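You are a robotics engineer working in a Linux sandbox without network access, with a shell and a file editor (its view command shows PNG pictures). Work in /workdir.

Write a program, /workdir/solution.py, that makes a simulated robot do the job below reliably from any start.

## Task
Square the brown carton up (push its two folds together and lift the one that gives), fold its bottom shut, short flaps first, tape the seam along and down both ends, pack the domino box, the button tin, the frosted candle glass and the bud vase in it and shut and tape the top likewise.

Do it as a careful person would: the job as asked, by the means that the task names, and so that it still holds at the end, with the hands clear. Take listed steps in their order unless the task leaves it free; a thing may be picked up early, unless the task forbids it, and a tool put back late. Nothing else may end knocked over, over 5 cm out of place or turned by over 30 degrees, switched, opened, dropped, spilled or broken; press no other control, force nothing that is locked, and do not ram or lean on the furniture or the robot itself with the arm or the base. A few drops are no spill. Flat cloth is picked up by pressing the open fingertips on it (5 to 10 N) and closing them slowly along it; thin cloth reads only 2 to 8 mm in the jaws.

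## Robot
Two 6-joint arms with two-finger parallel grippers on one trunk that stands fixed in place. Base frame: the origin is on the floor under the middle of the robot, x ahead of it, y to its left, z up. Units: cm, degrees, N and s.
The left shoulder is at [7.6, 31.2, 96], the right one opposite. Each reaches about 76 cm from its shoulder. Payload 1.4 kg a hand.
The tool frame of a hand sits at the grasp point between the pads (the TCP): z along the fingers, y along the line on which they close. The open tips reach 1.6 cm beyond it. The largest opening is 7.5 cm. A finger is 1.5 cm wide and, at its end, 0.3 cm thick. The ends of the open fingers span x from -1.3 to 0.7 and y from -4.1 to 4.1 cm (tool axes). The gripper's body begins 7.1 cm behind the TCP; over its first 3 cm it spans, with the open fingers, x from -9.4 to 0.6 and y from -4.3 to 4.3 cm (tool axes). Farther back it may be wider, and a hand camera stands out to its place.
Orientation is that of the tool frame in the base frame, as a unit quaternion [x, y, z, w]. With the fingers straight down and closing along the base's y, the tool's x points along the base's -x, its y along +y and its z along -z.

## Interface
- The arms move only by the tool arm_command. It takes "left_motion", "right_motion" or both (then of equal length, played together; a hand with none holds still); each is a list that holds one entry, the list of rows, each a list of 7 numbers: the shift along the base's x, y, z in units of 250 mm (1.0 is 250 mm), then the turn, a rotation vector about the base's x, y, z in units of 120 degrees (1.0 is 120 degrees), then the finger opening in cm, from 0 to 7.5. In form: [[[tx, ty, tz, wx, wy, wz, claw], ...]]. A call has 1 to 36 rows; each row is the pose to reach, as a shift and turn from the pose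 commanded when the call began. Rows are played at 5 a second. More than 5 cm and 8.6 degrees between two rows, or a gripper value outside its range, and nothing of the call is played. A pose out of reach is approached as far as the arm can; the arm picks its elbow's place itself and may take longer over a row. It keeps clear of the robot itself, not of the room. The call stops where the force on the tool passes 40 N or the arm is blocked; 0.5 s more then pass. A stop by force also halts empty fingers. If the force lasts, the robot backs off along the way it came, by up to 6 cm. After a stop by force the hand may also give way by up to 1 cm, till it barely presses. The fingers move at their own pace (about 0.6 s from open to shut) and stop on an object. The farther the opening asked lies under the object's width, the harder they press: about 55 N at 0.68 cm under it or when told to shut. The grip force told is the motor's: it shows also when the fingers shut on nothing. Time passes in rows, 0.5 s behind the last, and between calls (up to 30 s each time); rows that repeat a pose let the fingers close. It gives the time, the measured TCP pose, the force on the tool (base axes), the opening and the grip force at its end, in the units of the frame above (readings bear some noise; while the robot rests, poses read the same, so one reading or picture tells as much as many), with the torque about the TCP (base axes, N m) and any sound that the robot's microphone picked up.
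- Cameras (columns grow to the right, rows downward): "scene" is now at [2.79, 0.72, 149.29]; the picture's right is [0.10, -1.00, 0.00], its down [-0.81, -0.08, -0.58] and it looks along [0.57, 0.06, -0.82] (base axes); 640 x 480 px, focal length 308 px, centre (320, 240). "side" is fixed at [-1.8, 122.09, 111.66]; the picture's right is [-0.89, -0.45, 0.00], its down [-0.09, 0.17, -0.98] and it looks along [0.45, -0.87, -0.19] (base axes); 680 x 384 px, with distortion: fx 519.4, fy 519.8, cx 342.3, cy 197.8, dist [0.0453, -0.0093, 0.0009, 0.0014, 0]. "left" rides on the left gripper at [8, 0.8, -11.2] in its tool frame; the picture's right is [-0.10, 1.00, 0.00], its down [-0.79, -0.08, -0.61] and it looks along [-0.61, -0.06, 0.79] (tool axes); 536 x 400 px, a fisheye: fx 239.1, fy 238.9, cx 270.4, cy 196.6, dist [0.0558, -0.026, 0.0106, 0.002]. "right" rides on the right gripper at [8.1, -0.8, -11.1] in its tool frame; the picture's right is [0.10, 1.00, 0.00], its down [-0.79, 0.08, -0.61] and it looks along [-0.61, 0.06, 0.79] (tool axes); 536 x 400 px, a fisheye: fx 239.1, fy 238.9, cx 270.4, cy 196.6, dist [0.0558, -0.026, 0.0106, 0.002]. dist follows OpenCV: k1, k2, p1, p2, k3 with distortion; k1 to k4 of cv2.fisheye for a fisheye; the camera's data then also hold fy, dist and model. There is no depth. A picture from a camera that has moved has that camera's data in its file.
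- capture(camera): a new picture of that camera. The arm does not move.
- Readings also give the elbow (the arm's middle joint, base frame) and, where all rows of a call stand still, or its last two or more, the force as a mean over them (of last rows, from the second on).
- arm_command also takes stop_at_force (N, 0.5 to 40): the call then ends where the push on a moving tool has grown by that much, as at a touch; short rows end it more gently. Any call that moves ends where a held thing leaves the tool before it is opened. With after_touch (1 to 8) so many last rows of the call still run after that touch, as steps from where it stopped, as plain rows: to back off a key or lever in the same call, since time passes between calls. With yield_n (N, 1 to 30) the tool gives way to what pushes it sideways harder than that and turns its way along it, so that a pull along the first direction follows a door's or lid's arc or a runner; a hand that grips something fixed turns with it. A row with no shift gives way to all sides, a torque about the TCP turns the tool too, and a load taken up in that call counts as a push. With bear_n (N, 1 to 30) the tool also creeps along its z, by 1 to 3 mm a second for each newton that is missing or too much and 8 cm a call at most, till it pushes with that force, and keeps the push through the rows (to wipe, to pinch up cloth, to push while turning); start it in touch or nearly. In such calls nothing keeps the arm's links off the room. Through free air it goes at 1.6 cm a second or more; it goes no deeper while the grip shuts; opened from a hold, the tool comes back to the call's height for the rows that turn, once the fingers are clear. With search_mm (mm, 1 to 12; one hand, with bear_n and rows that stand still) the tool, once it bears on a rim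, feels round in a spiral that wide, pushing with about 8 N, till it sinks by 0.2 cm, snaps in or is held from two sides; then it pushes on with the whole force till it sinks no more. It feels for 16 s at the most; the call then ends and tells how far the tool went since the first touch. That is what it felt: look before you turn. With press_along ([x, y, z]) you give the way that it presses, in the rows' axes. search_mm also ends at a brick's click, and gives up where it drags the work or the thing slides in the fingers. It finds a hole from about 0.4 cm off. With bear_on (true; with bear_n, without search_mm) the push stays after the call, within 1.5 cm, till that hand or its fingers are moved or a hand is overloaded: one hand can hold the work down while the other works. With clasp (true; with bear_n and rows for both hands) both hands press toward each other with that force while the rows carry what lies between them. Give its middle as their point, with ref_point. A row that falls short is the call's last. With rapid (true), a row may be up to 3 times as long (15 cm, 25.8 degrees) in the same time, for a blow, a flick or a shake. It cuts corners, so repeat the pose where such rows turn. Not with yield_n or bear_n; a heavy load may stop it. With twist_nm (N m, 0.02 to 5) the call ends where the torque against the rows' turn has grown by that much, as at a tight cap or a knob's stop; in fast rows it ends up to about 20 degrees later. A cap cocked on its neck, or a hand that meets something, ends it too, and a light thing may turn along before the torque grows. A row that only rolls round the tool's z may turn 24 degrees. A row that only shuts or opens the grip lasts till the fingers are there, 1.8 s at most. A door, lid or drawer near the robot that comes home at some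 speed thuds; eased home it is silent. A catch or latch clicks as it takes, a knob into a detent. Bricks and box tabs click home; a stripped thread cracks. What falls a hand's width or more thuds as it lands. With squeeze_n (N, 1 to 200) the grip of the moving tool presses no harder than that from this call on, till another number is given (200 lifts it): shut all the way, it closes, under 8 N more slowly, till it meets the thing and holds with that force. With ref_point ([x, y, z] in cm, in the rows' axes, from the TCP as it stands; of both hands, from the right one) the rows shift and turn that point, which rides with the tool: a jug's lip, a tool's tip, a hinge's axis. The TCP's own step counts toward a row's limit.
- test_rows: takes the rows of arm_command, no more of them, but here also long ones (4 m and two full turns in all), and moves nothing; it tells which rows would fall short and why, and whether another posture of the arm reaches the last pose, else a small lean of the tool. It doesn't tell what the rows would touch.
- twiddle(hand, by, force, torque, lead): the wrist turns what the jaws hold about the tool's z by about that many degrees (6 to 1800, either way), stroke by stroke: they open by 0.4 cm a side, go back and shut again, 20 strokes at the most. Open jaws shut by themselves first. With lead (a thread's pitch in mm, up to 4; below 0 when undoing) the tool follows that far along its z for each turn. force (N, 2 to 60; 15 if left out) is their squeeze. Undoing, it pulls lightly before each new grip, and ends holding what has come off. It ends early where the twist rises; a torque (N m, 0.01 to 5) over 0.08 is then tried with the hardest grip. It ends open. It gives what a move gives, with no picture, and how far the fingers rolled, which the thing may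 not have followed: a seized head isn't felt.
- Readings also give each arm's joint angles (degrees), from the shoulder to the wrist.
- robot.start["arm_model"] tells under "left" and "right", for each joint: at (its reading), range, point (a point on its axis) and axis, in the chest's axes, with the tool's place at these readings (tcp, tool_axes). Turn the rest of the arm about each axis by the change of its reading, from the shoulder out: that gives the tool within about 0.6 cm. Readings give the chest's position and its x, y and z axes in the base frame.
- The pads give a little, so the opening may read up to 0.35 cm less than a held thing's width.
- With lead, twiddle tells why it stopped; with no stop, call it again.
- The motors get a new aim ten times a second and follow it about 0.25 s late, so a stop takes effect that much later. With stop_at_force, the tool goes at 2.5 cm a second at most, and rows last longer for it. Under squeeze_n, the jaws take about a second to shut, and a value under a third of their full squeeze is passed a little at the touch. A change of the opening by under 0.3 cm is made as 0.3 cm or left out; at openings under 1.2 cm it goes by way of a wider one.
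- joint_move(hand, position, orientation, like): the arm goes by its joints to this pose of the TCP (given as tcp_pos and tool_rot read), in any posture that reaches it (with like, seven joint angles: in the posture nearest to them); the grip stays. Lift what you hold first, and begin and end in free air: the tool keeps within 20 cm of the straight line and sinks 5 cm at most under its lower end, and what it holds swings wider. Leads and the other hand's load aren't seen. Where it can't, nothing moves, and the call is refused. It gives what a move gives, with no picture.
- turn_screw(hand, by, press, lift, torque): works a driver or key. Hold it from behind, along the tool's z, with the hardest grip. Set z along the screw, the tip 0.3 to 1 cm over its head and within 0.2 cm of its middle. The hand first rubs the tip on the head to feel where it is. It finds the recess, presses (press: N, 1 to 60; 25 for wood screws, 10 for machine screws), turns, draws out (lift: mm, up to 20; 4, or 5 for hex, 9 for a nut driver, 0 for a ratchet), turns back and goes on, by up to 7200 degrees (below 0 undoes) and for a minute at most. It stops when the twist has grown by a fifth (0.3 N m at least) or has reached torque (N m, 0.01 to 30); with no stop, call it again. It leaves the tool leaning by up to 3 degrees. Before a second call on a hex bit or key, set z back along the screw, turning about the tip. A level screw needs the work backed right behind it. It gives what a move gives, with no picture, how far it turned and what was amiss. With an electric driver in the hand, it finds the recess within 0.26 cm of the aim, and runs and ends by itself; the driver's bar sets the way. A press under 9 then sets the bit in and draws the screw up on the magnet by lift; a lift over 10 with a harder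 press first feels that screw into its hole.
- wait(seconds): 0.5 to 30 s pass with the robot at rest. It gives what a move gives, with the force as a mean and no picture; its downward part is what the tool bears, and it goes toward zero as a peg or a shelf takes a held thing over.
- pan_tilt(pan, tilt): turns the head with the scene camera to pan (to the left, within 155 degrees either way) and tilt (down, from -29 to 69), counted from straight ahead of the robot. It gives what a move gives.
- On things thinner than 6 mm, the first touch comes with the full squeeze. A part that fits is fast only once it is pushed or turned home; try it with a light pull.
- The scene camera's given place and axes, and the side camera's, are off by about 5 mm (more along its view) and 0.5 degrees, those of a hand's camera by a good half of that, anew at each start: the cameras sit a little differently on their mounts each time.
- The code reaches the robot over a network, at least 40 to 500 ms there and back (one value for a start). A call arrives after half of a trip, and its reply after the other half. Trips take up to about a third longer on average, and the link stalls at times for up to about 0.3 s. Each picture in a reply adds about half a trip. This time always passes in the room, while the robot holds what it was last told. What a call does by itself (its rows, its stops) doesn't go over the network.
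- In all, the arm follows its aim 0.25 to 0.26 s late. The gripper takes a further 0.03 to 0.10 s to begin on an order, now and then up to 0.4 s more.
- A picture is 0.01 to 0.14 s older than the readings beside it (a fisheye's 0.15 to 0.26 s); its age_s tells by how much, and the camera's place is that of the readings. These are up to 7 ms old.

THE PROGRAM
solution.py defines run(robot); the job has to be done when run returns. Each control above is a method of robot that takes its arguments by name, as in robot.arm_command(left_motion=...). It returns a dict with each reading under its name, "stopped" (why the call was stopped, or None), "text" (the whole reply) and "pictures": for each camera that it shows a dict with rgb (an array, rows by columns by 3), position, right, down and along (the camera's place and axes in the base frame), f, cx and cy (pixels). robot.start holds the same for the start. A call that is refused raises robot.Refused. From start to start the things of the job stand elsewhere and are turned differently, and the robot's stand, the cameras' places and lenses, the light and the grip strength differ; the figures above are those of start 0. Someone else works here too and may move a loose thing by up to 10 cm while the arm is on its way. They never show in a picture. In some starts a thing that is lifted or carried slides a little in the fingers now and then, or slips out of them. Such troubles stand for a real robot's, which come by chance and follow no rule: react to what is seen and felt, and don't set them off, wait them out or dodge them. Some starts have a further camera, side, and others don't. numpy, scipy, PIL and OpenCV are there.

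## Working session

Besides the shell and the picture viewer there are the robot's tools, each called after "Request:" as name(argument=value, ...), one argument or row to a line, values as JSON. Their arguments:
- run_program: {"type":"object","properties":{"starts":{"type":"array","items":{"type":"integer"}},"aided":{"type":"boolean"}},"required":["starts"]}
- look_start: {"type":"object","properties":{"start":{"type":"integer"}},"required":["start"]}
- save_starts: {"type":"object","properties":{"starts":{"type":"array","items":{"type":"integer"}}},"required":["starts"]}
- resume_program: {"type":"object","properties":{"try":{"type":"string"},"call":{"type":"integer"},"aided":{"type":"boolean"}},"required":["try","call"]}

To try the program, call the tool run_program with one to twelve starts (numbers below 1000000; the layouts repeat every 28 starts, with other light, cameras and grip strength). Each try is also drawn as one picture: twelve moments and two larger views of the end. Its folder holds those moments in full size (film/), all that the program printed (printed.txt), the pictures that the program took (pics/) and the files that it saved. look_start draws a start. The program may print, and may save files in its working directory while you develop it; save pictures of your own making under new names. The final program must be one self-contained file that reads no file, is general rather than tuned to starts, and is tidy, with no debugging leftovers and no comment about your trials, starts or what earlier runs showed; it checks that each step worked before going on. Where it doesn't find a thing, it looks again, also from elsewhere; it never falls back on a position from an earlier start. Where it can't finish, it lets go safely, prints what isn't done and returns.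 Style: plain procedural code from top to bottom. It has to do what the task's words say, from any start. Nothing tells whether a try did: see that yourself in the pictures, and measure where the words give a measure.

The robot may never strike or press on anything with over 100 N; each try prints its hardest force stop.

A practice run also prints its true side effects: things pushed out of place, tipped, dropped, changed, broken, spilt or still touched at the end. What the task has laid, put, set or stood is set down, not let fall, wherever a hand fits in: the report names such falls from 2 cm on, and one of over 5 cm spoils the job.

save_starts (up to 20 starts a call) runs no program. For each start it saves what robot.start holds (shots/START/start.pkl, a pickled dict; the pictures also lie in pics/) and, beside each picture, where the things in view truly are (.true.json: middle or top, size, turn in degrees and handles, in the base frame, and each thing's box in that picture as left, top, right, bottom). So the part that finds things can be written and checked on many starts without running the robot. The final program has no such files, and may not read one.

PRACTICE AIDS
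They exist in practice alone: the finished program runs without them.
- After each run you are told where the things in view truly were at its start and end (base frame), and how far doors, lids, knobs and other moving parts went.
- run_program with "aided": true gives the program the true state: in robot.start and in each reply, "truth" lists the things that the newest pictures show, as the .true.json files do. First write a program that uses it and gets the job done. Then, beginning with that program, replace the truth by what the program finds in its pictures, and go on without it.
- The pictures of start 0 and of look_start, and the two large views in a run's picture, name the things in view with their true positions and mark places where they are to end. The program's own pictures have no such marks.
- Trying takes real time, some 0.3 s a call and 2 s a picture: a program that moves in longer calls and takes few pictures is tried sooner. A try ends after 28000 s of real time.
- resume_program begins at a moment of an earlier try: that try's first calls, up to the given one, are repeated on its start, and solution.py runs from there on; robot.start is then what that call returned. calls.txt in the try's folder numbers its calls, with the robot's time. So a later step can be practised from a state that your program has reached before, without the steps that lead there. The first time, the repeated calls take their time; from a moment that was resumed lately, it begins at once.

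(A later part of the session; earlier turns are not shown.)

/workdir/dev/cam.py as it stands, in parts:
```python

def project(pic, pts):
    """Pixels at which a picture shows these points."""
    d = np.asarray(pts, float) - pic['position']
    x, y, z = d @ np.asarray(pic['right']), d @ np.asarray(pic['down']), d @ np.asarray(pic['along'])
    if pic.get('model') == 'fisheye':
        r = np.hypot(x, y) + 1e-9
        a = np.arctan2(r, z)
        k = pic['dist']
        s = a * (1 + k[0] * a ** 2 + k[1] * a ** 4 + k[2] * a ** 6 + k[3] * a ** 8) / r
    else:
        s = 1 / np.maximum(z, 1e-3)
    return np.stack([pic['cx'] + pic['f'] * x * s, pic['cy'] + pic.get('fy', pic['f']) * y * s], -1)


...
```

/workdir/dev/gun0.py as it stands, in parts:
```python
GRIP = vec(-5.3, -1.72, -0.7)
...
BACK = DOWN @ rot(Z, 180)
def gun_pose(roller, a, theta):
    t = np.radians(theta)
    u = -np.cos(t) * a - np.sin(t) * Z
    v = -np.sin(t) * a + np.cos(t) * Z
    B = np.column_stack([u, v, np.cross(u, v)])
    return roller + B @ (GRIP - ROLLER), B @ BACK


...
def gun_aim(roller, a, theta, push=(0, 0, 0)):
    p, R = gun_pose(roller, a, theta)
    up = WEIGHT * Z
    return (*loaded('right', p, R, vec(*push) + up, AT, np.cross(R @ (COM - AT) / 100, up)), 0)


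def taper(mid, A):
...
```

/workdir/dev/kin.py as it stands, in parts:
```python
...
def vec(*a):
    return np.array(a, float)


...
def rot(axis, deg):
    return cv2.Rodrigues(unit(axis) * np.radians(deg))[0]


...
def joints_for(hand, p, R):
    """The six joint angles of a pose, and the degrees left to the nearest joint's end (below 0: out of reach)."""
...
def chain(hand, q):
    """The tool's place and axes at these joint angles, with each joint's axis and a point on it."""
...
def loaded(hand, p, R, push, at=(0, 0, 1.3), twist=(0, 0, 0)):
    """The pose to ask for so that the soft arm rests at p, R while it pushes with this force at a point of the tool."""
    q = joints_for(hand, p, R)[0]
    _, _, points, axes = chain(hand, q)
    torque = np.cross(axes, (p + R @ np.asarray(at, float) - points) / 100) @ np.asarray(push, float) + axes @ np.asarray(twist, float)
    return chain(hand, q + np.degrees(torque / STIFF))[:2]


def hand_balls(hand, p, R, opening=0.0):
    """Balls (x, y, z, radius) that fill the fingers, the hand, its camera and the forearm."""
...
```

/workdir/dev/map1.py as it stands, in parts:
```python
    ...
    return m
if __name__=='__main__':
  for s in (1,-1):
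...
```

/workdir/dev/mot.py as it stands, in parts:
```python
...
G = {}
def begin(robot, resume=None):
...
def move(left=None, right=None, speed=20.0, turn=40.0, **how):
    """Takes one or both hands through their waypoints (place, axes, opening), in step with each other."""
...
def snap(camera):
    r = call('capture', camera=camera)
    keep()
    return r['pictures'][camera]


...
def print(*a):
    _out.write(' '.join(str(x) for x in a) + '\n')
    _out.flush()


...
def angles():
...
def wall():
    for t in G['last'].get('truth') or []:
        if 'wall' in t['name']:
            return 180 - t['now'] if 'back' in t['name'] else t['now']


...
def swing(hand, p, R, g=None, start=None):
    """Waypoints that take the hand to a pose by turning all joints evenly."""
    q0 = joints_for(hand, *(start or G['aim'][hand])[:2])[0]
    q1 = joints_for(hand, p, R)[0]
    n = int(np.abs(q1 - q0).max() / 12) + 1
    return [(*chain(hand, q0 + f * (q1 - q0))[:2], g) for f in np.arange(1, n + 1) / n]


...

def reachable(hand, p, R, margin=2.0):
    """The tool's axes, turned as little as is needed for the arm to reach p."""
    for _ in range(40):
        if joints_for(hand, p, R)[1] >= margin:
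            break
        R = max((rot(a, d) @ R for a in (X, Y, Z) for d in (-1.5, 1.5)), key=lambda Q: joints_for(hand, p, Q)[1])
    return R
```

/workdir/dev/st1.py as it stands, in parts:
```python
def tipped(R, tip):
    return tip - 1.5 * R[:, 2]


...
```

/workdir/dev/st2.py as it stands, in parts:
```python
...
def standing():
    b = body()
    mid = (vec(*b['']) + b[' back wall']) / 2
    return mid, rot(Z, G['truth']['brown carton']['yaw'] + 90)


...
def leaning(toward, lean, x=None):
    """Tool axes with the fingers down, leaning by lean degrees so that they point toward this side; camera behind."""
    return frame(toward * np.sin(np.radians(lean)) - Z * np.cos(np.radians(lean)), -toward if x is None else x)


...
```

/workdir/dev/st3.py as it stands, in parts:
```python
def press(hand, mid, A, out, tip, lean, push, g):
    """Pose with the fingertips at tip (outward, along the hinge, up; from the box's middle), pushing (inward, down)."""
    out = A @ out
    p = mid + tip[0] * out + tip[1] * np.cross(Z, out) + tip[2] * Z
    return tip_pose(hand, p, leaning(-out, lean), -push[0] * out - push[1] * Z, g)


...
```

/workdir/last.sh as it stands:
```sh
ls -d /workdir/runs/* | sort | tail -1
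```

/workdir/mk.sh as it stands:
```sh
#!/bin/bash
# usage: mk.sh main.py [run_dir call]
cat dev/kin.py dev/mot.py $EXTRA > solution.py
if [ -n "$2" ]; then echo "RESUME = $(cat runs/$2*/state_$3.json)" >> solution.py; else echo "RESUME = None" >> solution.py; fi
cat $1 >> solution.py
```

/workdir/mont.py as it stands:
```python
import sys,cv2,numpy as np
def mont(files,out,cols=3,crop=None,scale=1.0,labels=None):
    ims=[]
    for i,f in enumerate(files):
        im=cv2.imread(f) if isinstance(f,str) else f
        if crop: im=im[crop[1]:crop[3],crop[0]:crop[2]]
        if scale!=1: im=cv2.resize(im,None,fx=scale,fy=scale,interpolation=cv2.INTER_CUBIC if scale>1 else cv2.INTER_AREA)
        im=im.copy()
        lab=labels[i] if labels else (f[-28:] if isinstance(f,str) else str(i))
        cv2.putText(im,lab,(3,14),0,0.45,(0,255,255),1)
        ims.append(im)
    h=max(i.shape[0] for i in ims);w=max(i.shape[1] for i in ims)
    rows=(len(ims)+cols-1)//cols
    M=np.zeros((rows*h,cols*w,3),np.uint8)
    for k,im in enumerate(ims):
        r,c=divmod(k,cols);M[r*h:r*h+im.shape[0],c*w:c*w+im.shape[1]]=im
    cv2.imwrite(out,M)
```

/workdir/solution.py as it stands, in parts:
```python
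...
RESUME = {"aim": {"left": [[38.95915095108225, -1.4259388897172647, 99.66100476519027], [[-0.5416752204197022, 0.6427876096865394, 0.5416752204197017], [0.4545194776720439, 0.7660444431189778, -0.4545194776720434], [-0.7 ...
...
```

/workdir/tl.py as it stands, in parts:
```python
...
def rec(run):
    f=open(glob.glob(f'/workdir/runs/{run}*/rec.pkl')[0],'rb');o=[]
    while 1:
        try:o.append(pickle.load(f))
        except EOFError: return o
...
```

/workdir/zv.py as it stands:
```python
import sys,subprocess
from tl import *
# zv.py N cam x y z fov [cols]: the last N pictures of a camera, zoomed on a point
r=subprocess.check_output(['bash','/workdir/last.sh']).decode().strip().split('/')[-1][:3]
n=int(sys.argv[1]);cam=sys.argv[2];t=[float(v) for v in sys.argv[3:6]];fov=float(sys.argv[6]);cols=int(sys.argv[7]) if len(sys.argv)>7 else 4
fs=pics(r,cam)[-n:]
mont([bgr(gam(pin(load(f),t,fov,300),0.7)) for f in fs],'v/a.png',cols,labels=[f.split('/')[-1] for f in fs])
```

```bash
cd /workdir; ./lg 90 160 | sed 's/wall.*top.* C/C/'; ./py zv.py 6 left 38 0 91 55 3
```

```text
#124 t=203.6 | L p[40.5 11 97.2] e[-0.1 0.3 -0] r[1 -0 1] F[-6 -0 -2] g7.51/0 
#125 t=206.8 | R p[37.3 1.1 112.2] e[0.3 0.3 1.2] r[1 -1 0] F[3 2 3] g2.18/31 ['heard: rip, rip']
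 roller [0.5 6.1 6.7] theta 63 lean 0 yaw -3
 C [40.7, -12.9, 86.6] -40.0 90 I [45.6, -7.0, 91.1] -40.0
#126 t=209.6 | R p[28.9 7.2 109.4] e[0.1 -0.1 0.6] r[-0 -0 1] F[1 -0 2] g2.18/31 ['heard: rip, rip']
 roller [0.2 11.3 6.5] theta 46 lean 0 yaw -3
 C [40.7, -12.9, 86.6] -40.0 90 I [45.6, -7.0, 91.1] -40.0
#128 t=210.7 | R p[26.9 8.7 108.3] e[-0.4 0.2 -0.5] r[-2 1 2] F[-0 1 1] g2.18/31 
 roller [-0.1 12.4 6.3] theta 41 lean 0 yaw -3
 C [40.7, -12.9, 86.6] -40.0 90 I [45.6, -7.0, 91.1] -40.0
#129 t=211.6 | R p[26.4 8.8 106.4] e[-0.4 -0.2 -3.3] r[-4 5 1] F[0 -2 -2] g2.18/31 
 roller [-1.4 12.5 4.7] theta 40 lean 3 yaw -1
 C [41.5, -13.7, 86.6] -39.0 90 I [46.3, -7.8, 91.1] -39.0
#131 t=212.7 | R p[26.7 9.8 105.1] e[-0.3 -0.4 -3.6] r[-5 5 1] F[-0 -2 -3] g2.18/30 
 roller [-0.3 12.7 3.6] theta 39 lean 2 yaw -1
 C [41.5, -13.7, 86.6] -39.0 90 I [46.3, -7.8, 91.1] -39.0
#133 t=214.2 | R p[27 10.2 102.2] e[-0.3 -0.1 -2.8] r[-5 4 1] F[-1 0 -0] g2.18/31 
 roller [0.3 12.8 0.7] theta 39 lean 1 yaw 0
 C [41.5, -13.7, 86.6] -39.0 90 I [46.3, -7.8, 91.1] -39.0
#135 t=216.2 | R p[30.9 7.1 105.2] e[-0.1 0.2 -3.5] r[-5 3 -1] F[1 3 -5] g2.18/30 
 roller [1.1 12.2 0.8] theta 54 lean -2 yaw 1
 C [41.8, -14.1, 86.6] -39.0 90 I [46.6, -8.1, 91.1] -39.0
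#137 t=217.9 | R p[26.4 9.1 105] e[-0.4 -0.3 -4.1] r[-6 4 1] F[-1 -3 -4] g2.18/31 
 roller [-0.2 17 0.5] theta 55 lean -1 yaw -1
 C [41.8, -14.1, 86.6] -39.0 90 I [46.6, -8.1, 91.1] -39.0
```

View /workdir/v/a.png

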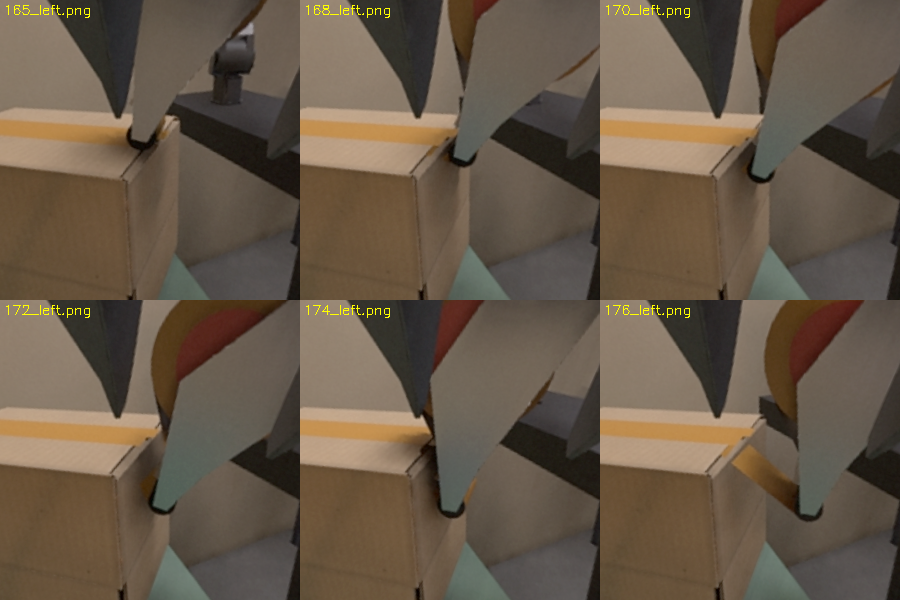

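```bash
cd /workdir
cat > dev/main.py <<'EOF'
def run(robot):
    begin(robot, RESUME)
    snap('scene')
    mid, A = standing()
    go = taper(mid, A)
    for th in (60, 66, 72, 78, 84, 90):
        go((14.2, 0.5, th, 0, 0))
        snap('left')
EOF
EXTRA="dev/st1.py dev/st2.py dev/st3.py dev/gun0.py" ./mk.sh dev/main.py 062 138
```

```text
(no output)
```

Request:
resume_program(
  try="062_start30",
  call=138,
  aided=true,
)

```text
start 30: the program ran to its end; ended at 227 s after 13 calls; force stops 0; side effects: tape gun is still touched; picture: runs/063_start30/film.png
truly, at the start (base frame, cm): brown carton middle [45.9, 0.6, 74.2], turned -94.0 degrees; domino box middle [76.9, 38.0, 75.7], turned -177.0 degrees; brown carton inside top [41.4, 0.9, 81.8], turned -94.0 degrees; button tin middle [66.2, 24.9, 75.7], turned 152.0 degrees; frosted candle glass middle [71.4, -9.8, 77.2], turned 155.0 degrees; bud vase middle [73.3, -26.9, 77.6], turned -66.0 degrees; brown carton back bottom flap middle [35.9, -13.7, 75.1], turned to 0.0 degrees (shut 90.0, open 0.0); brown carton front bottom flap middle [37.0, 1.2, 74.2], turned to 0.0 degrees (shut 90.0, open 0.0); brown carton left bottom flap middle [37.6, 4.7, 74.8], turned to 0.0 degrees (shut 90.0, open 0.0); short shaker middle [42.5, 40.0, 76.7], turned -101.0 degrees; brown carton back wall middle [44.7, -14.4, 75.1], turned to 178.0 degrees (shut 90.0, open 0.0); brown carton left wall middle [46.1, 4.1, 74.8], turned to 2.0 degrees (shut 90.0, open 0.0); tall shaker middle [46.5, 26.0, 78.7], turned -81.0 degrees; brown carton back top flap middle [53.6, -15.0, 75.1], turned to 0.0 degrees (shut 90.0, open 0.0); brown carton front top flap middle [54.7, -0.1, 74.2], turned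 to 0.0 degrees (shut 90.0, open 0.0); brown carton left top flap middle [54.6, 3.4, 74.8], turned to 0.0 degrees (shut 90.0, open 0.0)
truly, at the end (base frame, cm): brown carton middle [43.2, -15.4, 86.6], turned -37.0 degrees; domino box middle [76.9, 38.0, 75.7], turned -177.0 degrees; brown carton inside top [47.8, -9.2, 91.1], turned -37.0 degrees; button tin middle [66.2, 24.9, 75.7], turned 152.0 degrees; frosted candle glass middle [71.4, -9.8, 77.2], turned 155.0 degrees; bud vase middle [73.3, -26.9, 77.6], turned -66.0 degrees; red tape gun middle [39.2, -3.2, 102.5], turned 17.0 degrees; brown carton left bottom flap middle [42.1, -5.1, 91.3], turned to 90.0 degrees (shut 90.0, open 0.0); brown carton left wall middle [39.1, -2.7, 86.6], turned to 87.5 degrees (shut 90.0, open 0.0); brown carton front bottom flap middle [45.5, -12.3, 91.7], turned to 90.3 degrees (shut 90.0, open 0.0); brown carton back bottom flap middle [50.6, -6.5, 91.7], turned to 90.3 degrees (shut 90.0, open 0.0); brown carton back wall middle [52.9, -3.5, 86.6], turned to 92.5 degrees (shut 90.0, open 0.0); brown carton left top flap middle [39.1, -2.7, 78.2], turned to 0.0 degrees (shut 90.0, open 0.0); tall shaker middle [46.5, 26.0, 78.7], turned -81.0 degrees; brown carton right bottom flap middle [54.0, -13.7, 91.3], turned to 90.0 degrees (shut 90.0, open 0.0); brown carton back top flap middle [52.9, -3.5, 77.8], turned to 1.2 degrees (shut 90.0, open 0.0)
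truly, parts that move: brown carton back bottom flap turns from 90 (shut) to 0 (open) degrees: 0 at the start, 0 to 90.3 on the way, 90.3 at the end; brown carton front bottom flap turns from 90 (shut) to 0 (open) degrees: 0 at the start, 0 to 90.3 on the way, 90.3 at the end; brown carton left bottom flap turns from 90 (shut) to 0 (open) degrees: 0 at the start, 0 to 90.1 on the way, 90 at the end; brown carton back wall turns from 90 (shut) to 0 (open) degrees: 178 at the start, 92.5 to 178 on the way, 92.5 at the end; brown carton left wall turns from 90 (shut) to 0 (open) degrees: 2 at the start, 2 to 87.5 on the way, 87.5 at the end; brown carton back top flap turns from 90 (shut) to 0 (open) degrees: 0 at the start, 0 to 1.4 on the way, 1.2 at the end; brown carton front top flap turns from 90 (shut) to 0 (open) degrees: 0 at the start, 0 to 0.4 on the way, 0.4 at the end; brown carton left top flap turns from 90 (shut) to 0 (open) degrees: 0 at the start, 0 to 0 on the way, 0 at the end
```

```bash
cd /workdir; ./lg 90 160 | sed 's/wall.*top.* C/C/'; ./py zv.py 6 left 38 0 91 55 3
```

```text
#140 t=220.1 | R p[31.2 5.5 107.5] e[0.1 0.2 -3.5] r[-5 4 -1] F[2 5 -4] g2.18/30 
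 roller [1.2 14 2.4] theta 59 lean -4 yaw 1
 C [41.8, -14.1, 86.6] -39.0 90 I [46.6, -8.1, 91.1] -39.0
#142 t=221.4 | R p[32.3 3.7 108.3] e[0.2 0.2 -3.5] r[-5 4 -1] F[2 4 -3] g2.18/31 
 roller [0.7 13.8 2.6] theta 65 lean -4 yaw 1
 C [42.0, -14.3, 86.6] -38.0 90 I [46.7, -8.3, 91.1] -38.0
#144 t=222.6 | R p[33.6 1.9 108.5] e[0.2 0.1 -3.8] r[-5 5 -1] F[2 4 -4] g2.18/31 
 roller [0.1 13.7 2.4] theta 71 lean -4 yaw 1
 C [42.3, -14.7, 86.6] -38.0 90 I [47.0, -8.6, 91.1] -38.0
#146 t=223.9 | R p[35 0.5 108.2] e[0.1 0.1 -4.4] r[-5 6 -1] F[1 2 -6] g2.18/31 
 roller [-0.3 13.7 1.9] theta 77 lean -3 yaw 1
 C [42.5, -14.9, 86.6] -37.0 90 I [47.1, -8.8, 91.1] -37.0
#148 t=225.1 | R p[36.2 -0.8 108.1] e[-0.5 -0.1 -4.4] r[-5 6 -0] F[-3 -1 -6] g2.18/31 
 roller [-0.5 14 1.8] theta 83 lean -3 yaw 0
 C [43.0, -15.3, 86.6] -37.0 90 I [47.6, -9.1, 91.1] -37.0
#150 t=226.6 | R p[37.8 -1.8 108.3] e[-0.7 -0.1 -3.8] r[-4 6 1] F[-5 -2 -4] g2.18/31 
 roller [-0.3 14.3 2.3] theta 89 lean -3 yaw -1
 C [43.2, -15.4, 86.6] -37.0 90 I [47.8, -9.2, 91.1] -37.0
```

View /workdir/v/a.png

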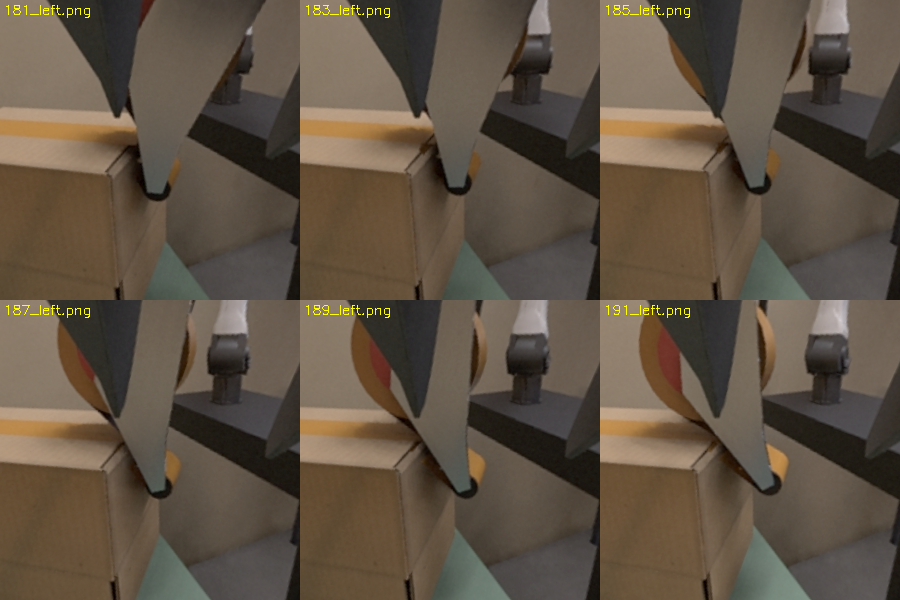

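```bash
cd /workdir; cat > dev/main.py <<'EOF'
def run(robot):
    begin(robot, RESUME)
    snap('scene')
    mid, A = standing()
    go = taper(mid, A)
    for l, u, th in ((19, 0, 70), (20, 0, 90), (20, 4, 100), (20, 8, 110), (23, 8, 110), (27, 8, 110)):
        go((l, u, th, 0, 0))
        snap('left')
EOF
EXTRA="dev/st1.py dev/st2.py dev/st3.py dev/gun0.py" ./mk.sh dev/main.py 062 138
```

```text
(no output)
```

Request:
resume_program(
  try="062_start30",
  call=138,
  aided=true,
)

```text
start 30: the program ran to its end; ended at 228 s after 13 calls; force stops 0; side effects: tape gun is still touched; picture: runs/064_start30/film.png
truly, at the start (base frame, cm): brown carton middle [45.9, 0.6, 74.2], turned -94.0 degrees; domino box middle [76.9, 38.0, 75.7], turned -177.0 degrees; brown carton inside top [41.4, 0.9, 81.8], turned -94.0 degrees; button tin middle [66.2, 24.9, 75.7], turned 152.0 degrees; frosted candle glass middle [71.4, -9.8, 77.2], turned 155.0 degrees; bud vase middle [73.3, -26.9, 77.6], turned -66.0 degrees; brown carton back bottom flap middle [35.9, -13.7, 75.1], turned to 0.0 degrees (shut 90.0, open 0.0); brown carton front bottom flap middle [37.0, 1.2, 74.2], turned to 0.0 degrees (shut 90.0, open 0.0); brown carton left bottom flap middle [37.6, 4.7, 74.8], turned to 0.0 degrees (shut 90.0, open 0.0); short shaker middle [42.5, 40.0, 76.7], turned -101.0 degrees; brown carton back wall middle [44.7, -14.4, 75.1], turned to 178.0 degrees (shut 90.0, open 0.0); brown carton left wall middle [46.1, 4.1, 74.8], turned to 2.0 degrees (shut 90.0, open 0.0); tall shaker middle [46.5, 26.0, 78.7], turned -81.0 degrees; brown carton back top flap middle [53.6, -15.0, 75.1], turned to 0.0 degrees (shut 90.0, open 0.0);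 brown carton front top flap middle [54.7, -0.1, 74.2], turned to 0.0 degrees (shut 90.0, open 0.0); brown carton left top flap middle [54.6, 3.4, 74.8], turned to 0.0 degrees (shut 90.0, open 0.0)
truly, at the end (base frame, cm): brown carton middle [41.8, -14.1, 86.6], turned -39.0 degrees; domino box middle [76.9, 38.0, 75.7], turned -177.0 degrees; brown carton inside top [46.6, -8.1, 91.1], turned -39.0 degrees; button tin middle [66.2, 24.9, 75.7], turned 152.0 degrees; frosted candle glass middle [71.4, -9.8, 77.2], turned 155.0 degrees; bud vase middle [73.3, -26.9, 77.6], turned -66.0 degrees; red tape gun middle [34.0, 2.2, 107.2], turned 135.0 degrees; brown carton left bottom flap middle [41.1, -3.8, 91.3], turned to 90.0 degrees (shut 90.0, open 0.0); brown carton left wall middle [38.2, -1.3, 86.6], turned to 87.5 degrees (shut 90.0, open 0.0); brown carton back bottom flap middle [49.6, -5.5, 91.7], turned to 90.3 degrees (shut 90.0, open 0.0); brown carton back wall middle [52.0, -2.5, 86.6], turned to 92.5 degrees (shut 90.0, open 0.0); brown carton left top flap middle [38.2, -1.3, 78.2], turned to 0.0 degrees (shut 90.0, open 0.0); brown carton front bottom flap middle [44.2, -11.1, 91.7], turned to 90.3 degrees (shut 90.0, open 0.0); tall shaker middle [46.5, 26.0, 78.7], turned -81.0 degrees; brown carton back top flap middle [51.9, -2.6, 77.8], turned to 1.4 degrees (shut 90.0, open 0.0); brown carton right bottom flap middle [52.7, -12.8, 91.3], turned to 90.0 degrees (shut 90.0, open 0.0)
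truly, parts that move: brown carton back bottom flap turns from 90 (shut) to 0 (open) degrees: 0 at the start, 0 to 90.3 on the way, 90.3 at the end; brown carton front bottom flap turns from 90 (shut) to 0 (open) degrees: 0 at the start, 0 to 90.3 on the way, 90.3 at the end; brown carton left bottom flap turns from 90 (shut) to 0 (open) degrees: 0 at the start, 0 to 90 on the way, 90 at the end; brown carton back wall turns from 90 (shut) to 0 (open) degrees: 178 at the start, 92.5 to 178 on the way, 92.5 at the end; brown carton left wall turns from 90 (shut) to 0 (open) degrees: 2 at the start, 2 to 87.5 on the way, 87.5 at the end; brown carton back top flap turns from 90 (shut) to 0 (open) degrees: 0 at the start, 0 to 1.4 on the way, 1.4 at the end; brown carton front top flap turns from 90 (shut) to 0 (open) degrees: 0 at the start, 0 to 0 on the way, 0 at the end; brown carton left top flap turns from 90 (shut) to 0 (open) degrees: 0 at the start, 0 to 0 on the way, 0 at the end
```

```bash
cd /workdir; ./lg 90 160 | grep -v wall; ./py zv.py 6 left 34 0 91 75 3
```

```text
#140 t=219.7 | R p[30.1 6.2 107.5] e[0.2 -0.1 -3.9] r[-6 3 -1] F[0 2 -5] g2.18/31 
 roller [1 18.6 1.5] theta 69 lean -3 yaw 1
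#142 t=221.5 | R p[34.4 2.2 107.8] e[0.4 0.1 -3.9] r[-6 4 -1] F[3 4 -4] g2.18/30 
 roller [0.9 19.3 1.8] theta 89 lean -4 yaw 1
#144 t=223.2 | R p[36.3 -0.7 109.4] e[0.2 -0.2 -5.3] r[-6 6 -1] F[-1 1 -9] g2.18/31 
 roller [-0.7 19.4 4.2] theta 99 lean -2 yaw 1
#146 t=224.7 | R p[38.6 -2.6 113.2] e[0 -0.4 -3.7] r[-4 4 -1] F[-4 -1 -7] g2.18/31 
 roller [-0.3 19.3 9.2] theta 108 lean -3 yaw 1
#148 t=226.2 | R p[36.7 0 113] e[0.2 0.2 -4.1] r[-5 5 1] F[2 0 -4] g2.18/31 ['heard: snap']
 roller [0.1 22.8 9.2] theta 109 lean -3 yaw -1
#150 t=227.8 | R p[33.6 2.7 113.5] e[0.3 0.4 -3.9] r[-6 4 1] F[3 2 -2] g2.18/30 
 roller [0.4 27.1 9.8] theta 110 lean -3 yaw -1
```

View /workdir/v/a.png

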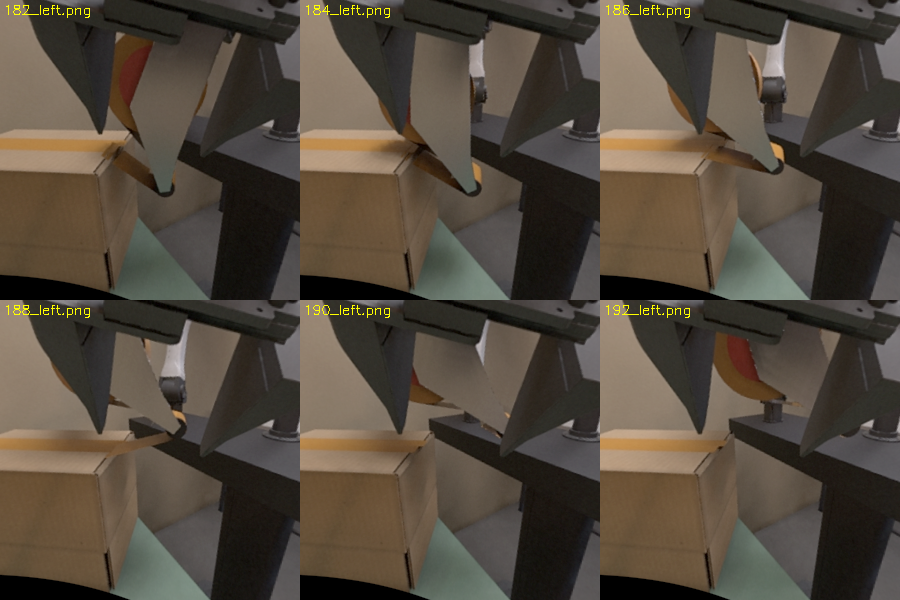

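```bash
cd /workdir
cat > dev/main.py <<'EOF'
def run(robot):
    begin(robot, RESUME)
    snap('scene')
    mid, A = standing()
    go = taper(mid, A)
    go((9, 6.7, 45, 0, 6))
    side = lambda z, F: press('left', mid, A, X, (1.5, -3, z), 40, (0, F), 5)
    move(left=[(G['aim']['left'][0] + vec(6, 0, 2), None, 5)] + swing('left', *press('left', mid, A, X, (10, -3, 11), 40, (0, 0), 5), start=(G['aim']['left'][0] + vec(6, 0, 2), G['aim']['left'][1])))
    move(left=side(8, 0))
    move(left=[side(5.6, 0), side(5.6, 20)], speed=6); angles()
    snap('scene')
    go((11, 6.7, 40, 0, 6))
    go((12.3, 6.0, 38, -3, 4))
    go((12.6, 4.5, 38, -7, 0))
    go((12.6, 0.5, 38, -7, 0))
    snap('left')
    for th in (46, 52, 58, 64):
        go((12.6, 0.5, th, -7, 0))
    go((18, 1, 50, 0, 0))
    snap('scene')
    go((22, 12, 70, 0, 0))
    snap('scene')
EOF
EXTRA="dev/st1.py dev/st2.py dev/st3.py dev/gun0.py" ./mk.sh dev/main.py 062 125
```

```text
(no output)
```

Request:
resume_program(
  try="062_start30",
  call=125,
  aided=true,
)

```text
start 30: the program ran to its end; ended at 222 s after 19 calls; force stops 0; side effects: tape gun is still touched; picture: runs/065_start30/film.png
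truly, at the start (base frame, cm): brown carton middle [45.9, 0.6, 74.2], turned -94.0 degrees; domino box middle [76.9, 38.0, 75.7], turned -177.0 degrees; brown carton inside top [41.4, 0.9, 81.8], turned -94.0 degrees; button tin middle [66.2, 24.9, 75.7], turned 152.0 degrees; frosted candle glass middle [71.4, -9.8, 77.2], turned 155.0 degrees; bud vase middle [73.3, -26.9, 77.6], turned -66.0 degrees; brown carton back bottom flap middle [35.9, -13.7, 75.1], turned to 0.0 degrees (shut 90.0, open 0.0); brown carton front bottom flap middle [37.0, 1.2, 74.2], turned to 0.0 degrees (shut 90.0, open 0.0); brown carton left bottom flap middle [37.6, 4.7, 74.8], turned to 0.0 degrees (shut 90.0, open 0.0); short shaker middle [42.5, 40.0, 76.7], turned -101.0 degrees; brown carton back wall middle [44.7, -14.4, 75.1], turned to 178.0 degrees (shut 90.0, open 0.0); brown carton left wall middle [46.1, 4.1, 74.8], turned to 2.0 degrees (shut 90.0, open 0.0); tall shaker middle [46.5, 26.0, 78.7], turned -81.0 degrees; brown carton back top flap middle [53.6, -15.0, 75.1], turned to 0.0 degrees (shut 90.0, open 0.0); brown carton front top flap middle [54.7, -0.1, 74.2], turned to 0.0 degrees (shut 90.0, open 0.0); brown carton left top flap middle [54.6, 3.4, 74.8], turned to 0.0 degrees (shut 90.0, open 0.0)
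truly, at the end (base frame, cm): brown carton middle [40.5, -13.1, 86.6], turned -40.0 degrees; domino box middle [76.9, 38.0, 75.7], turned -177.0 degrees; brown carton inside top [45.5, -7.2, 91.1], turned -40.0 degrees; button tin middle [66.2, 24.9, 75.7], turned 152.0 degrees; frosted candle glass middle [71.4, -9.8, 77.2], turned 155.0 degrees; bud vase middle [73.3, -26.9, 77.6], turned -66.0 degrees; brown carton back bottom flap middle [48.5, -4.7, 91.7], turned to 90.3 degrees (shut 90.0, open 0.0); red tape gun middle [33.6, 0.2, 106.1], turned -65.0 degrees; brown carton right bottom flap middle [51.4, -12.0, 91.3], turned to 90.0 degrees (shut 90.0, open 0.0); brown carton front bottom flap middle [43.0, -10.1, 91.7], turned to 90.3 degrees (shut 90.0, open 0.0); brown carton back wall middle [50.9, -1.7, 86.6], turned to 92.5 degrees (shut 90.0, open 0.0); brown carton left bottom flap middle [40.0, -2.8, 91.3], turned to 90.0 degrees (shut 90.0, open 0.0); brown carton right wall middle [54.3, -14.6, 86.6], turned to 87.5 degrees (shut 90.0, open 0.0); brown carton left wall middle [37.2, -0.2, 86.6], turned to 87.5 degrees (shut 90.0, open 0.0); brown carton back top flap middle [50.9, -1.7, 77.8], turned to 0.1 degrees (shut 90.0, open 0.0); brown carton front top flap middle [40.6, -13.0, 77.8], turned to 1.5 degrees (shut 90.0, open 0.0)
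truly, parts that move: brown carton back bottom flap turns from 90 (shut) to 0 (open) degrees: 0 at the start, 0 to 90.3 on the way, 90.3 at the end; brown carton front bottom flap turns from 90 (shut) to 0 (open) degrees: 0 at the start, 0 to 90.3 on the way, 90.3 at the end; brown carton left bottom flap turns from 90 (shut) to 0 (open) degrees: 0 at the start, 0 to 90.1 on the way, 90 at the end; brown carton back wall turns from 90 (shut) to 0 (open) degrees: 178 at the start, 92.5 to 178 on the way, 92.5 at the end; brown carton left wall turns from 90 (shut) to 0 (open) degrees: 2 at the start, 2 to 87.5 on the way, 87.5 at the end; brown carton back top flap turns from 90 (shut) to 0 (open) degrees: 0 at the start, 0 to 1.4 on the way, 0.1 at the end; brown carton front top flap turns from 90 (shut) to 0 (open) degrees: 0 at the start, 0 to 1.5 on the way, 1.5 at the end; brown carton left top flap turns from 90 (shut) to 0 (open) degrees: 0 at the start, 0 to 0 on the way, 0 at the end
```

```bash
cd /workdir; ./lg 90 160 | sed 's/wall.*top/top/'; ./py zv.py 3 scene 38 0 91 50 3
```

```text
#127 t=209.3 | R p[30.4 6.2 109.6] e[-0.1 0 0.4] r[-0 -0 1] F[0 -1 2] g2.18/31 ['heard: rip']
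 roller [-0.3 9.6 6.6] theta 46 lean 1 yaw -1
 top - 1 0 - C [40.7, -12.9, 86.6] -40.0 90 I [45.6, -7.0, 91.1] -40.0
OUT OF REACH left -6 [14 42 49 94 46 -115]
#128 t=211.7 | L p[54 -0.7 99.9] e[-0.4 0.1 1] r[-1 0 -1] F[-4 3 -0] g5.00/0 
#129 t=213.1 | L p[51.2 -5.6 98.2] e[0 0 0] r[0 0 0] F[-3 7 -0] g5.00/0 ['left hand out of reach, approached as far as the arm can: row 3 (row 3: the arm would 
#130 t=213.9 | L p[51 -5.8 98] e[0 0 0] r[0 0 0] F[-2 5 -0] g5.00/0 ['left hand out of reach, approached as far as the arm can: row 1 (row 1: the arm would meet
 top 2 0 0 - C [40.5, -13.1, 86.6] -40.0 90 I [45.5, -7.2, 91.1] -40.0
#132 t=214.9 | R p[31.1 5.1 108.6] e[0 0 0] r[0 0 0] F[-0 -5 1] g2.18/31 ['right hand out of reach, approached as far as the arm can: row 2 (row 2: the arm woul
 roller [-2.2 8 6] theta 45 lean 2 yaw 4
 top 2 0 0 - C [40.5, -13.1, 86.6] -40.0 90 I [45.5, -7.2, 91.1] -40.0
#133 t=215.7 | R p[31.1 5.1 108.6] e[0 0 0] r[0 0 0] F[-0 -5 2] g2.18/31 ['right hand out of reach, approached as far as the arm can: row 1 (row 1: the arm woul
 roller [-2.2 8 6] theta 45 lean 2 yaw 4
 top 2 0 0 - C [40.5, -13.1, 86.6] -40.0 90 I [45.5, -7.2, 91.1] -40.0
#134 t=216.5 | R p[31.1 5.1 108.6] e[0 0 0] r[0 0 0] F[-0 -6 1] g2.18/31 ['right hand out of reach, approached as far as the arm can: row 1 (row 1: the arm woul
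 roller [-2.2 8 6] theta 45 lean 2 yaw 4
 top 2 0 0 - C [40.5, -13.1, 86.6] -40.0 90 I [45.5, -7.2, 91.1] -40.0
#135 t=217.3 | R p[31.1 5.1 108.6] e[0 0 0] r[0 0 0] F[-1 -4 1] g2.18/31 ['right hand out of reach, approached as far as the arm can: row 1 (row 1: the arm woul
 roller [-2.2 8 6] theta 45 lean 2 yaw 4
 top 2 0 0 - C [40.5, -13.1, 86.6] -40.0 90 I [45.5, -7.2, 91.1] -40.0
#137 t=218.1 | R p[31.1 5.1 108.6] e[0 0 0] r[0 0 0] F[-1 -6 1] g2.18/31 ['right hand out of reach, approached as far as the arm can: row 1 (row 1: the arm woul
 roller [-2.2 8 6] theta 45 lean 2 yaw 4
 top 2 0 - - C [40.5, -13.1, 86.6] -40.0 90 I [45.5, -7.2, 91.1] -40.0
#138 t=218.9 | R p[31.1 5.1 108.5] e[0 0 0] r[0 0 0] F[0 -4 1] g2.18/31 ['right hand out of reach, approached as far as the arm can: row 1 (row 1: the arm would
 roller [-2.2 8 6] theta 45 lean 2 yaw 4
 top 2 0 - - C [40.5, -13.1, 86.6] -40.0 90 I [45.5, -7.2, 91.1] -40.0
#139 t=219.7 | R p[31.1 5.1 108.5] e[0 0 0] r[0 0 0] F[0 -5 3] g2.18/30 ['right hand out of reach, approached as far as the arm can: row 1 (row 1: the arm would
 roller [-2.2 8 5.9] theta 45 lean 2 yaw 4
 top 2 0 - - C [40.5, -13.1, 86.6] -40.0 90 I [45.5, -7.2, 91.1] -40.0
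#140 t=220.5 | R p[31.1 5.1 108.5] e[0 0 0] r[0 0 0] F[-0 -5 0] g2.18/31 ['right hand out of reach, approached as far as the arm can: row 1 (row 1: the arm woul
 roller [-2.2 8 5.9] theta 45 lean 2 yaw 4
 top 2 0 - - C [40.5, -13.1, 86.6] -40.0 90 I [45.5, -7.2, 91.1] -40.0
#141 t=221.2 | R p[31.1 5.1 108.5] e[0 0 0] r[0 0 0] F[0 -4 3] g2.18/31 ['right hand out of reach, approached as far as the arm can: row 1 (row 1: the arm would
 roller [-2.2 8 5.9] theta 45 lean 2 yaw 4
 top 2 0 - - C [40.5, -13.1, 86.6] -40.0 90 I [45.5, -7.2, 91.1] -40.0
#143 t=222.1 | R p[31.1 5.1 108.5] e[0 0 0] r[0 0 0] F[-1 -5 1] g2.18/30 ['right hand out of reach, approached as far as the arm can: row 1 (row 1: the arm woul
 roller [-2.2 7.9 6] theta 45 lean 2 yaw 4
 top 2 0 - - C [40.5, -13.1, 86.6] -40.0 90 I [45.5, -7.2, 91.1] -40.0
```

View /workdir/v/a.png

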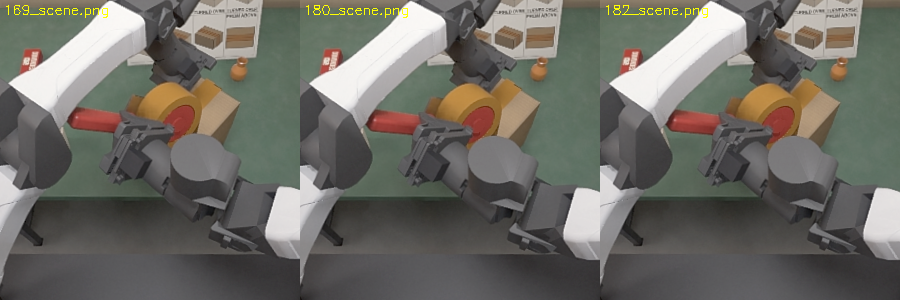

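```bash
cd /workdir; grep -o "\['.*" runs/065*/log.txt | sed -n 2,4p | cut -c1-400; ./py - <<'EOF'
from tl import *
e=[e for e in rec('065') if e['n']==130][0]['r']
print(e['left_elbow'],e['left_joint angles'],e['right_elbow'],e['right_joint angles'])
EOF
```

```text
['left hand out of reach, approached as far as the arm can: row 3 (row 3: the arm would meet the other arm; short by 0.4 cm and 0.0 degrees)', 'the left forearm leant on something, up to 7 N']
['left hand out of reach, approached as far as the arm can: row 1 (row 1: the arm would meet the other arm; short by 1.1 cm and 2.0 degrees)']
['right hand out of reach, approached as far as the arm can: row 2 (row 2: the arm would meet the other arm; short by 1.0 cm and 1.0 degrees)']
[23.91, 16.3, 112.59] [37.3, 51.1, 0.0, 35.4, 68.6, 71.0, -97.0] [4.68, -32.91, 121.9] [65.4, -11.2, 0.0, 136.5, -33.4, 109.5, -44.1]
```

```bash
cd /workdir
cat > dev/map2.py <<'EOF'
from tl import *
exec(open('dev/st1.py').read());exec(open('dev/st2.py').read());exec(open('dev/st3.py').read());exec(open('dev/gun0.py').read())
s=open('dev/mot.py').read(); exec(s[s.index('def reachable'):s.index('def project')])
def arm_balls(hand,p,R):
    q=joints_for(hand,p,R)[0]; _,_,pts,ax=chain(hand,q)
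    return np.array([(*(pts[1]+f*(pts[2]-pts[1])),5.5) for f in np.linspace(0,1,7)]+[(*pts[2],6.5)])
def gun_balls(p,R):
    B=R@BACK.T; o=p-B@GRIP
    b=[(u,-1.72,0,2.0) for u in np.linspace(-14,0,6)]+[(4.2+2.5*np.cos(t),0.9+2.5*np.sin(t),0,3.2) for t in np.arange(6)]+[(9,-3,0,3),(13.5,-4.8,1.5,1.5),(13.5,-4.8,-1.5,1.5)]
    b=np.array(b); b[:,:3]=o+b[:,:3]@B.T; return b
def gap(a,b): return (np.linalg.norm(a[:,None,:3]-b[None,:,:3],axis=2)-a[:,None,3]-b[None,:,3]).min()
def body(b): return (np.maximum(b[:,0]-16.5,b[:,2]-91.5)-b[:,3]).min()
if __name__=='__main__':
  for zc in (86.6,79.45):
    print('z',zc)
    for xc in (42,45):
      for yc in (-8,-13,-18):
        row=[]
        for yaw in (30,40,50,60,70,80):
            mid=vec(xc,yc,zc);A=rot(Z,yaw);a=A[:,1]
            P=lambda l,u,th,H=0,V=0: gun_aim(mid+l*a+u*Z,a,th,H*a-V*Z)[:2]
            N=lambda l,u,th: gun_pose(mid+l*a+u*Z,a,th)
            st=min(joints_for('right',*p)[1] for p in (P(-15.5,0.5,84),P(-15.5,8,75),P(-12.6,0.5,84,7),P(-12.6,7,84,5)))
            en=min(joints_for('right',*p)[1] for p in (P(9,6.7,45,0,6),P(12.6,5,38,-7),P(12.6,0.5,38,-7),P(14,0.5,40)))
            Rl=leaning(-A[:,0],45); pl=tipped(Rl,mid+A@vec(2.5,-2,5.6))
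            lr=min(joints_for('left',pl,Rl)[1],joints_for('left',*loaded('left',pl,Rl,-20*Z))[1])
            L=np.vstack([hand_balls('left',pl,Rl,4),arm_balls('left',pl,Rl)])
            c=99;bd=99
            for n in (N(9,6.7,45),N(12.6,5,38),N(12.6,0.5,38)):
                Rb=np.vstack([hand_balls('right',*n,2.2),gun_balls(*n)])
                c=min(c,gap(L,Rb));bd=min(bd,body(Rb))
            row.append('%3d %3d %3d %3d %3d'%(st,en,lr,c,bd))
        print(xc,'%3d'%yc,' | '.join(row))
EOF
./py dev/map2.py
```

```text
Traceback (most recent call last):
  File "/workdir/dev/map2.py", line 3, in <module>
    s=open('dev/mot.py').read(); exec(s[s.index('def reachable'):s.index('def project')])
                                                                 ~~~~~~~^^^^^^^^^^^^^^^
ValueError: substring not found
```

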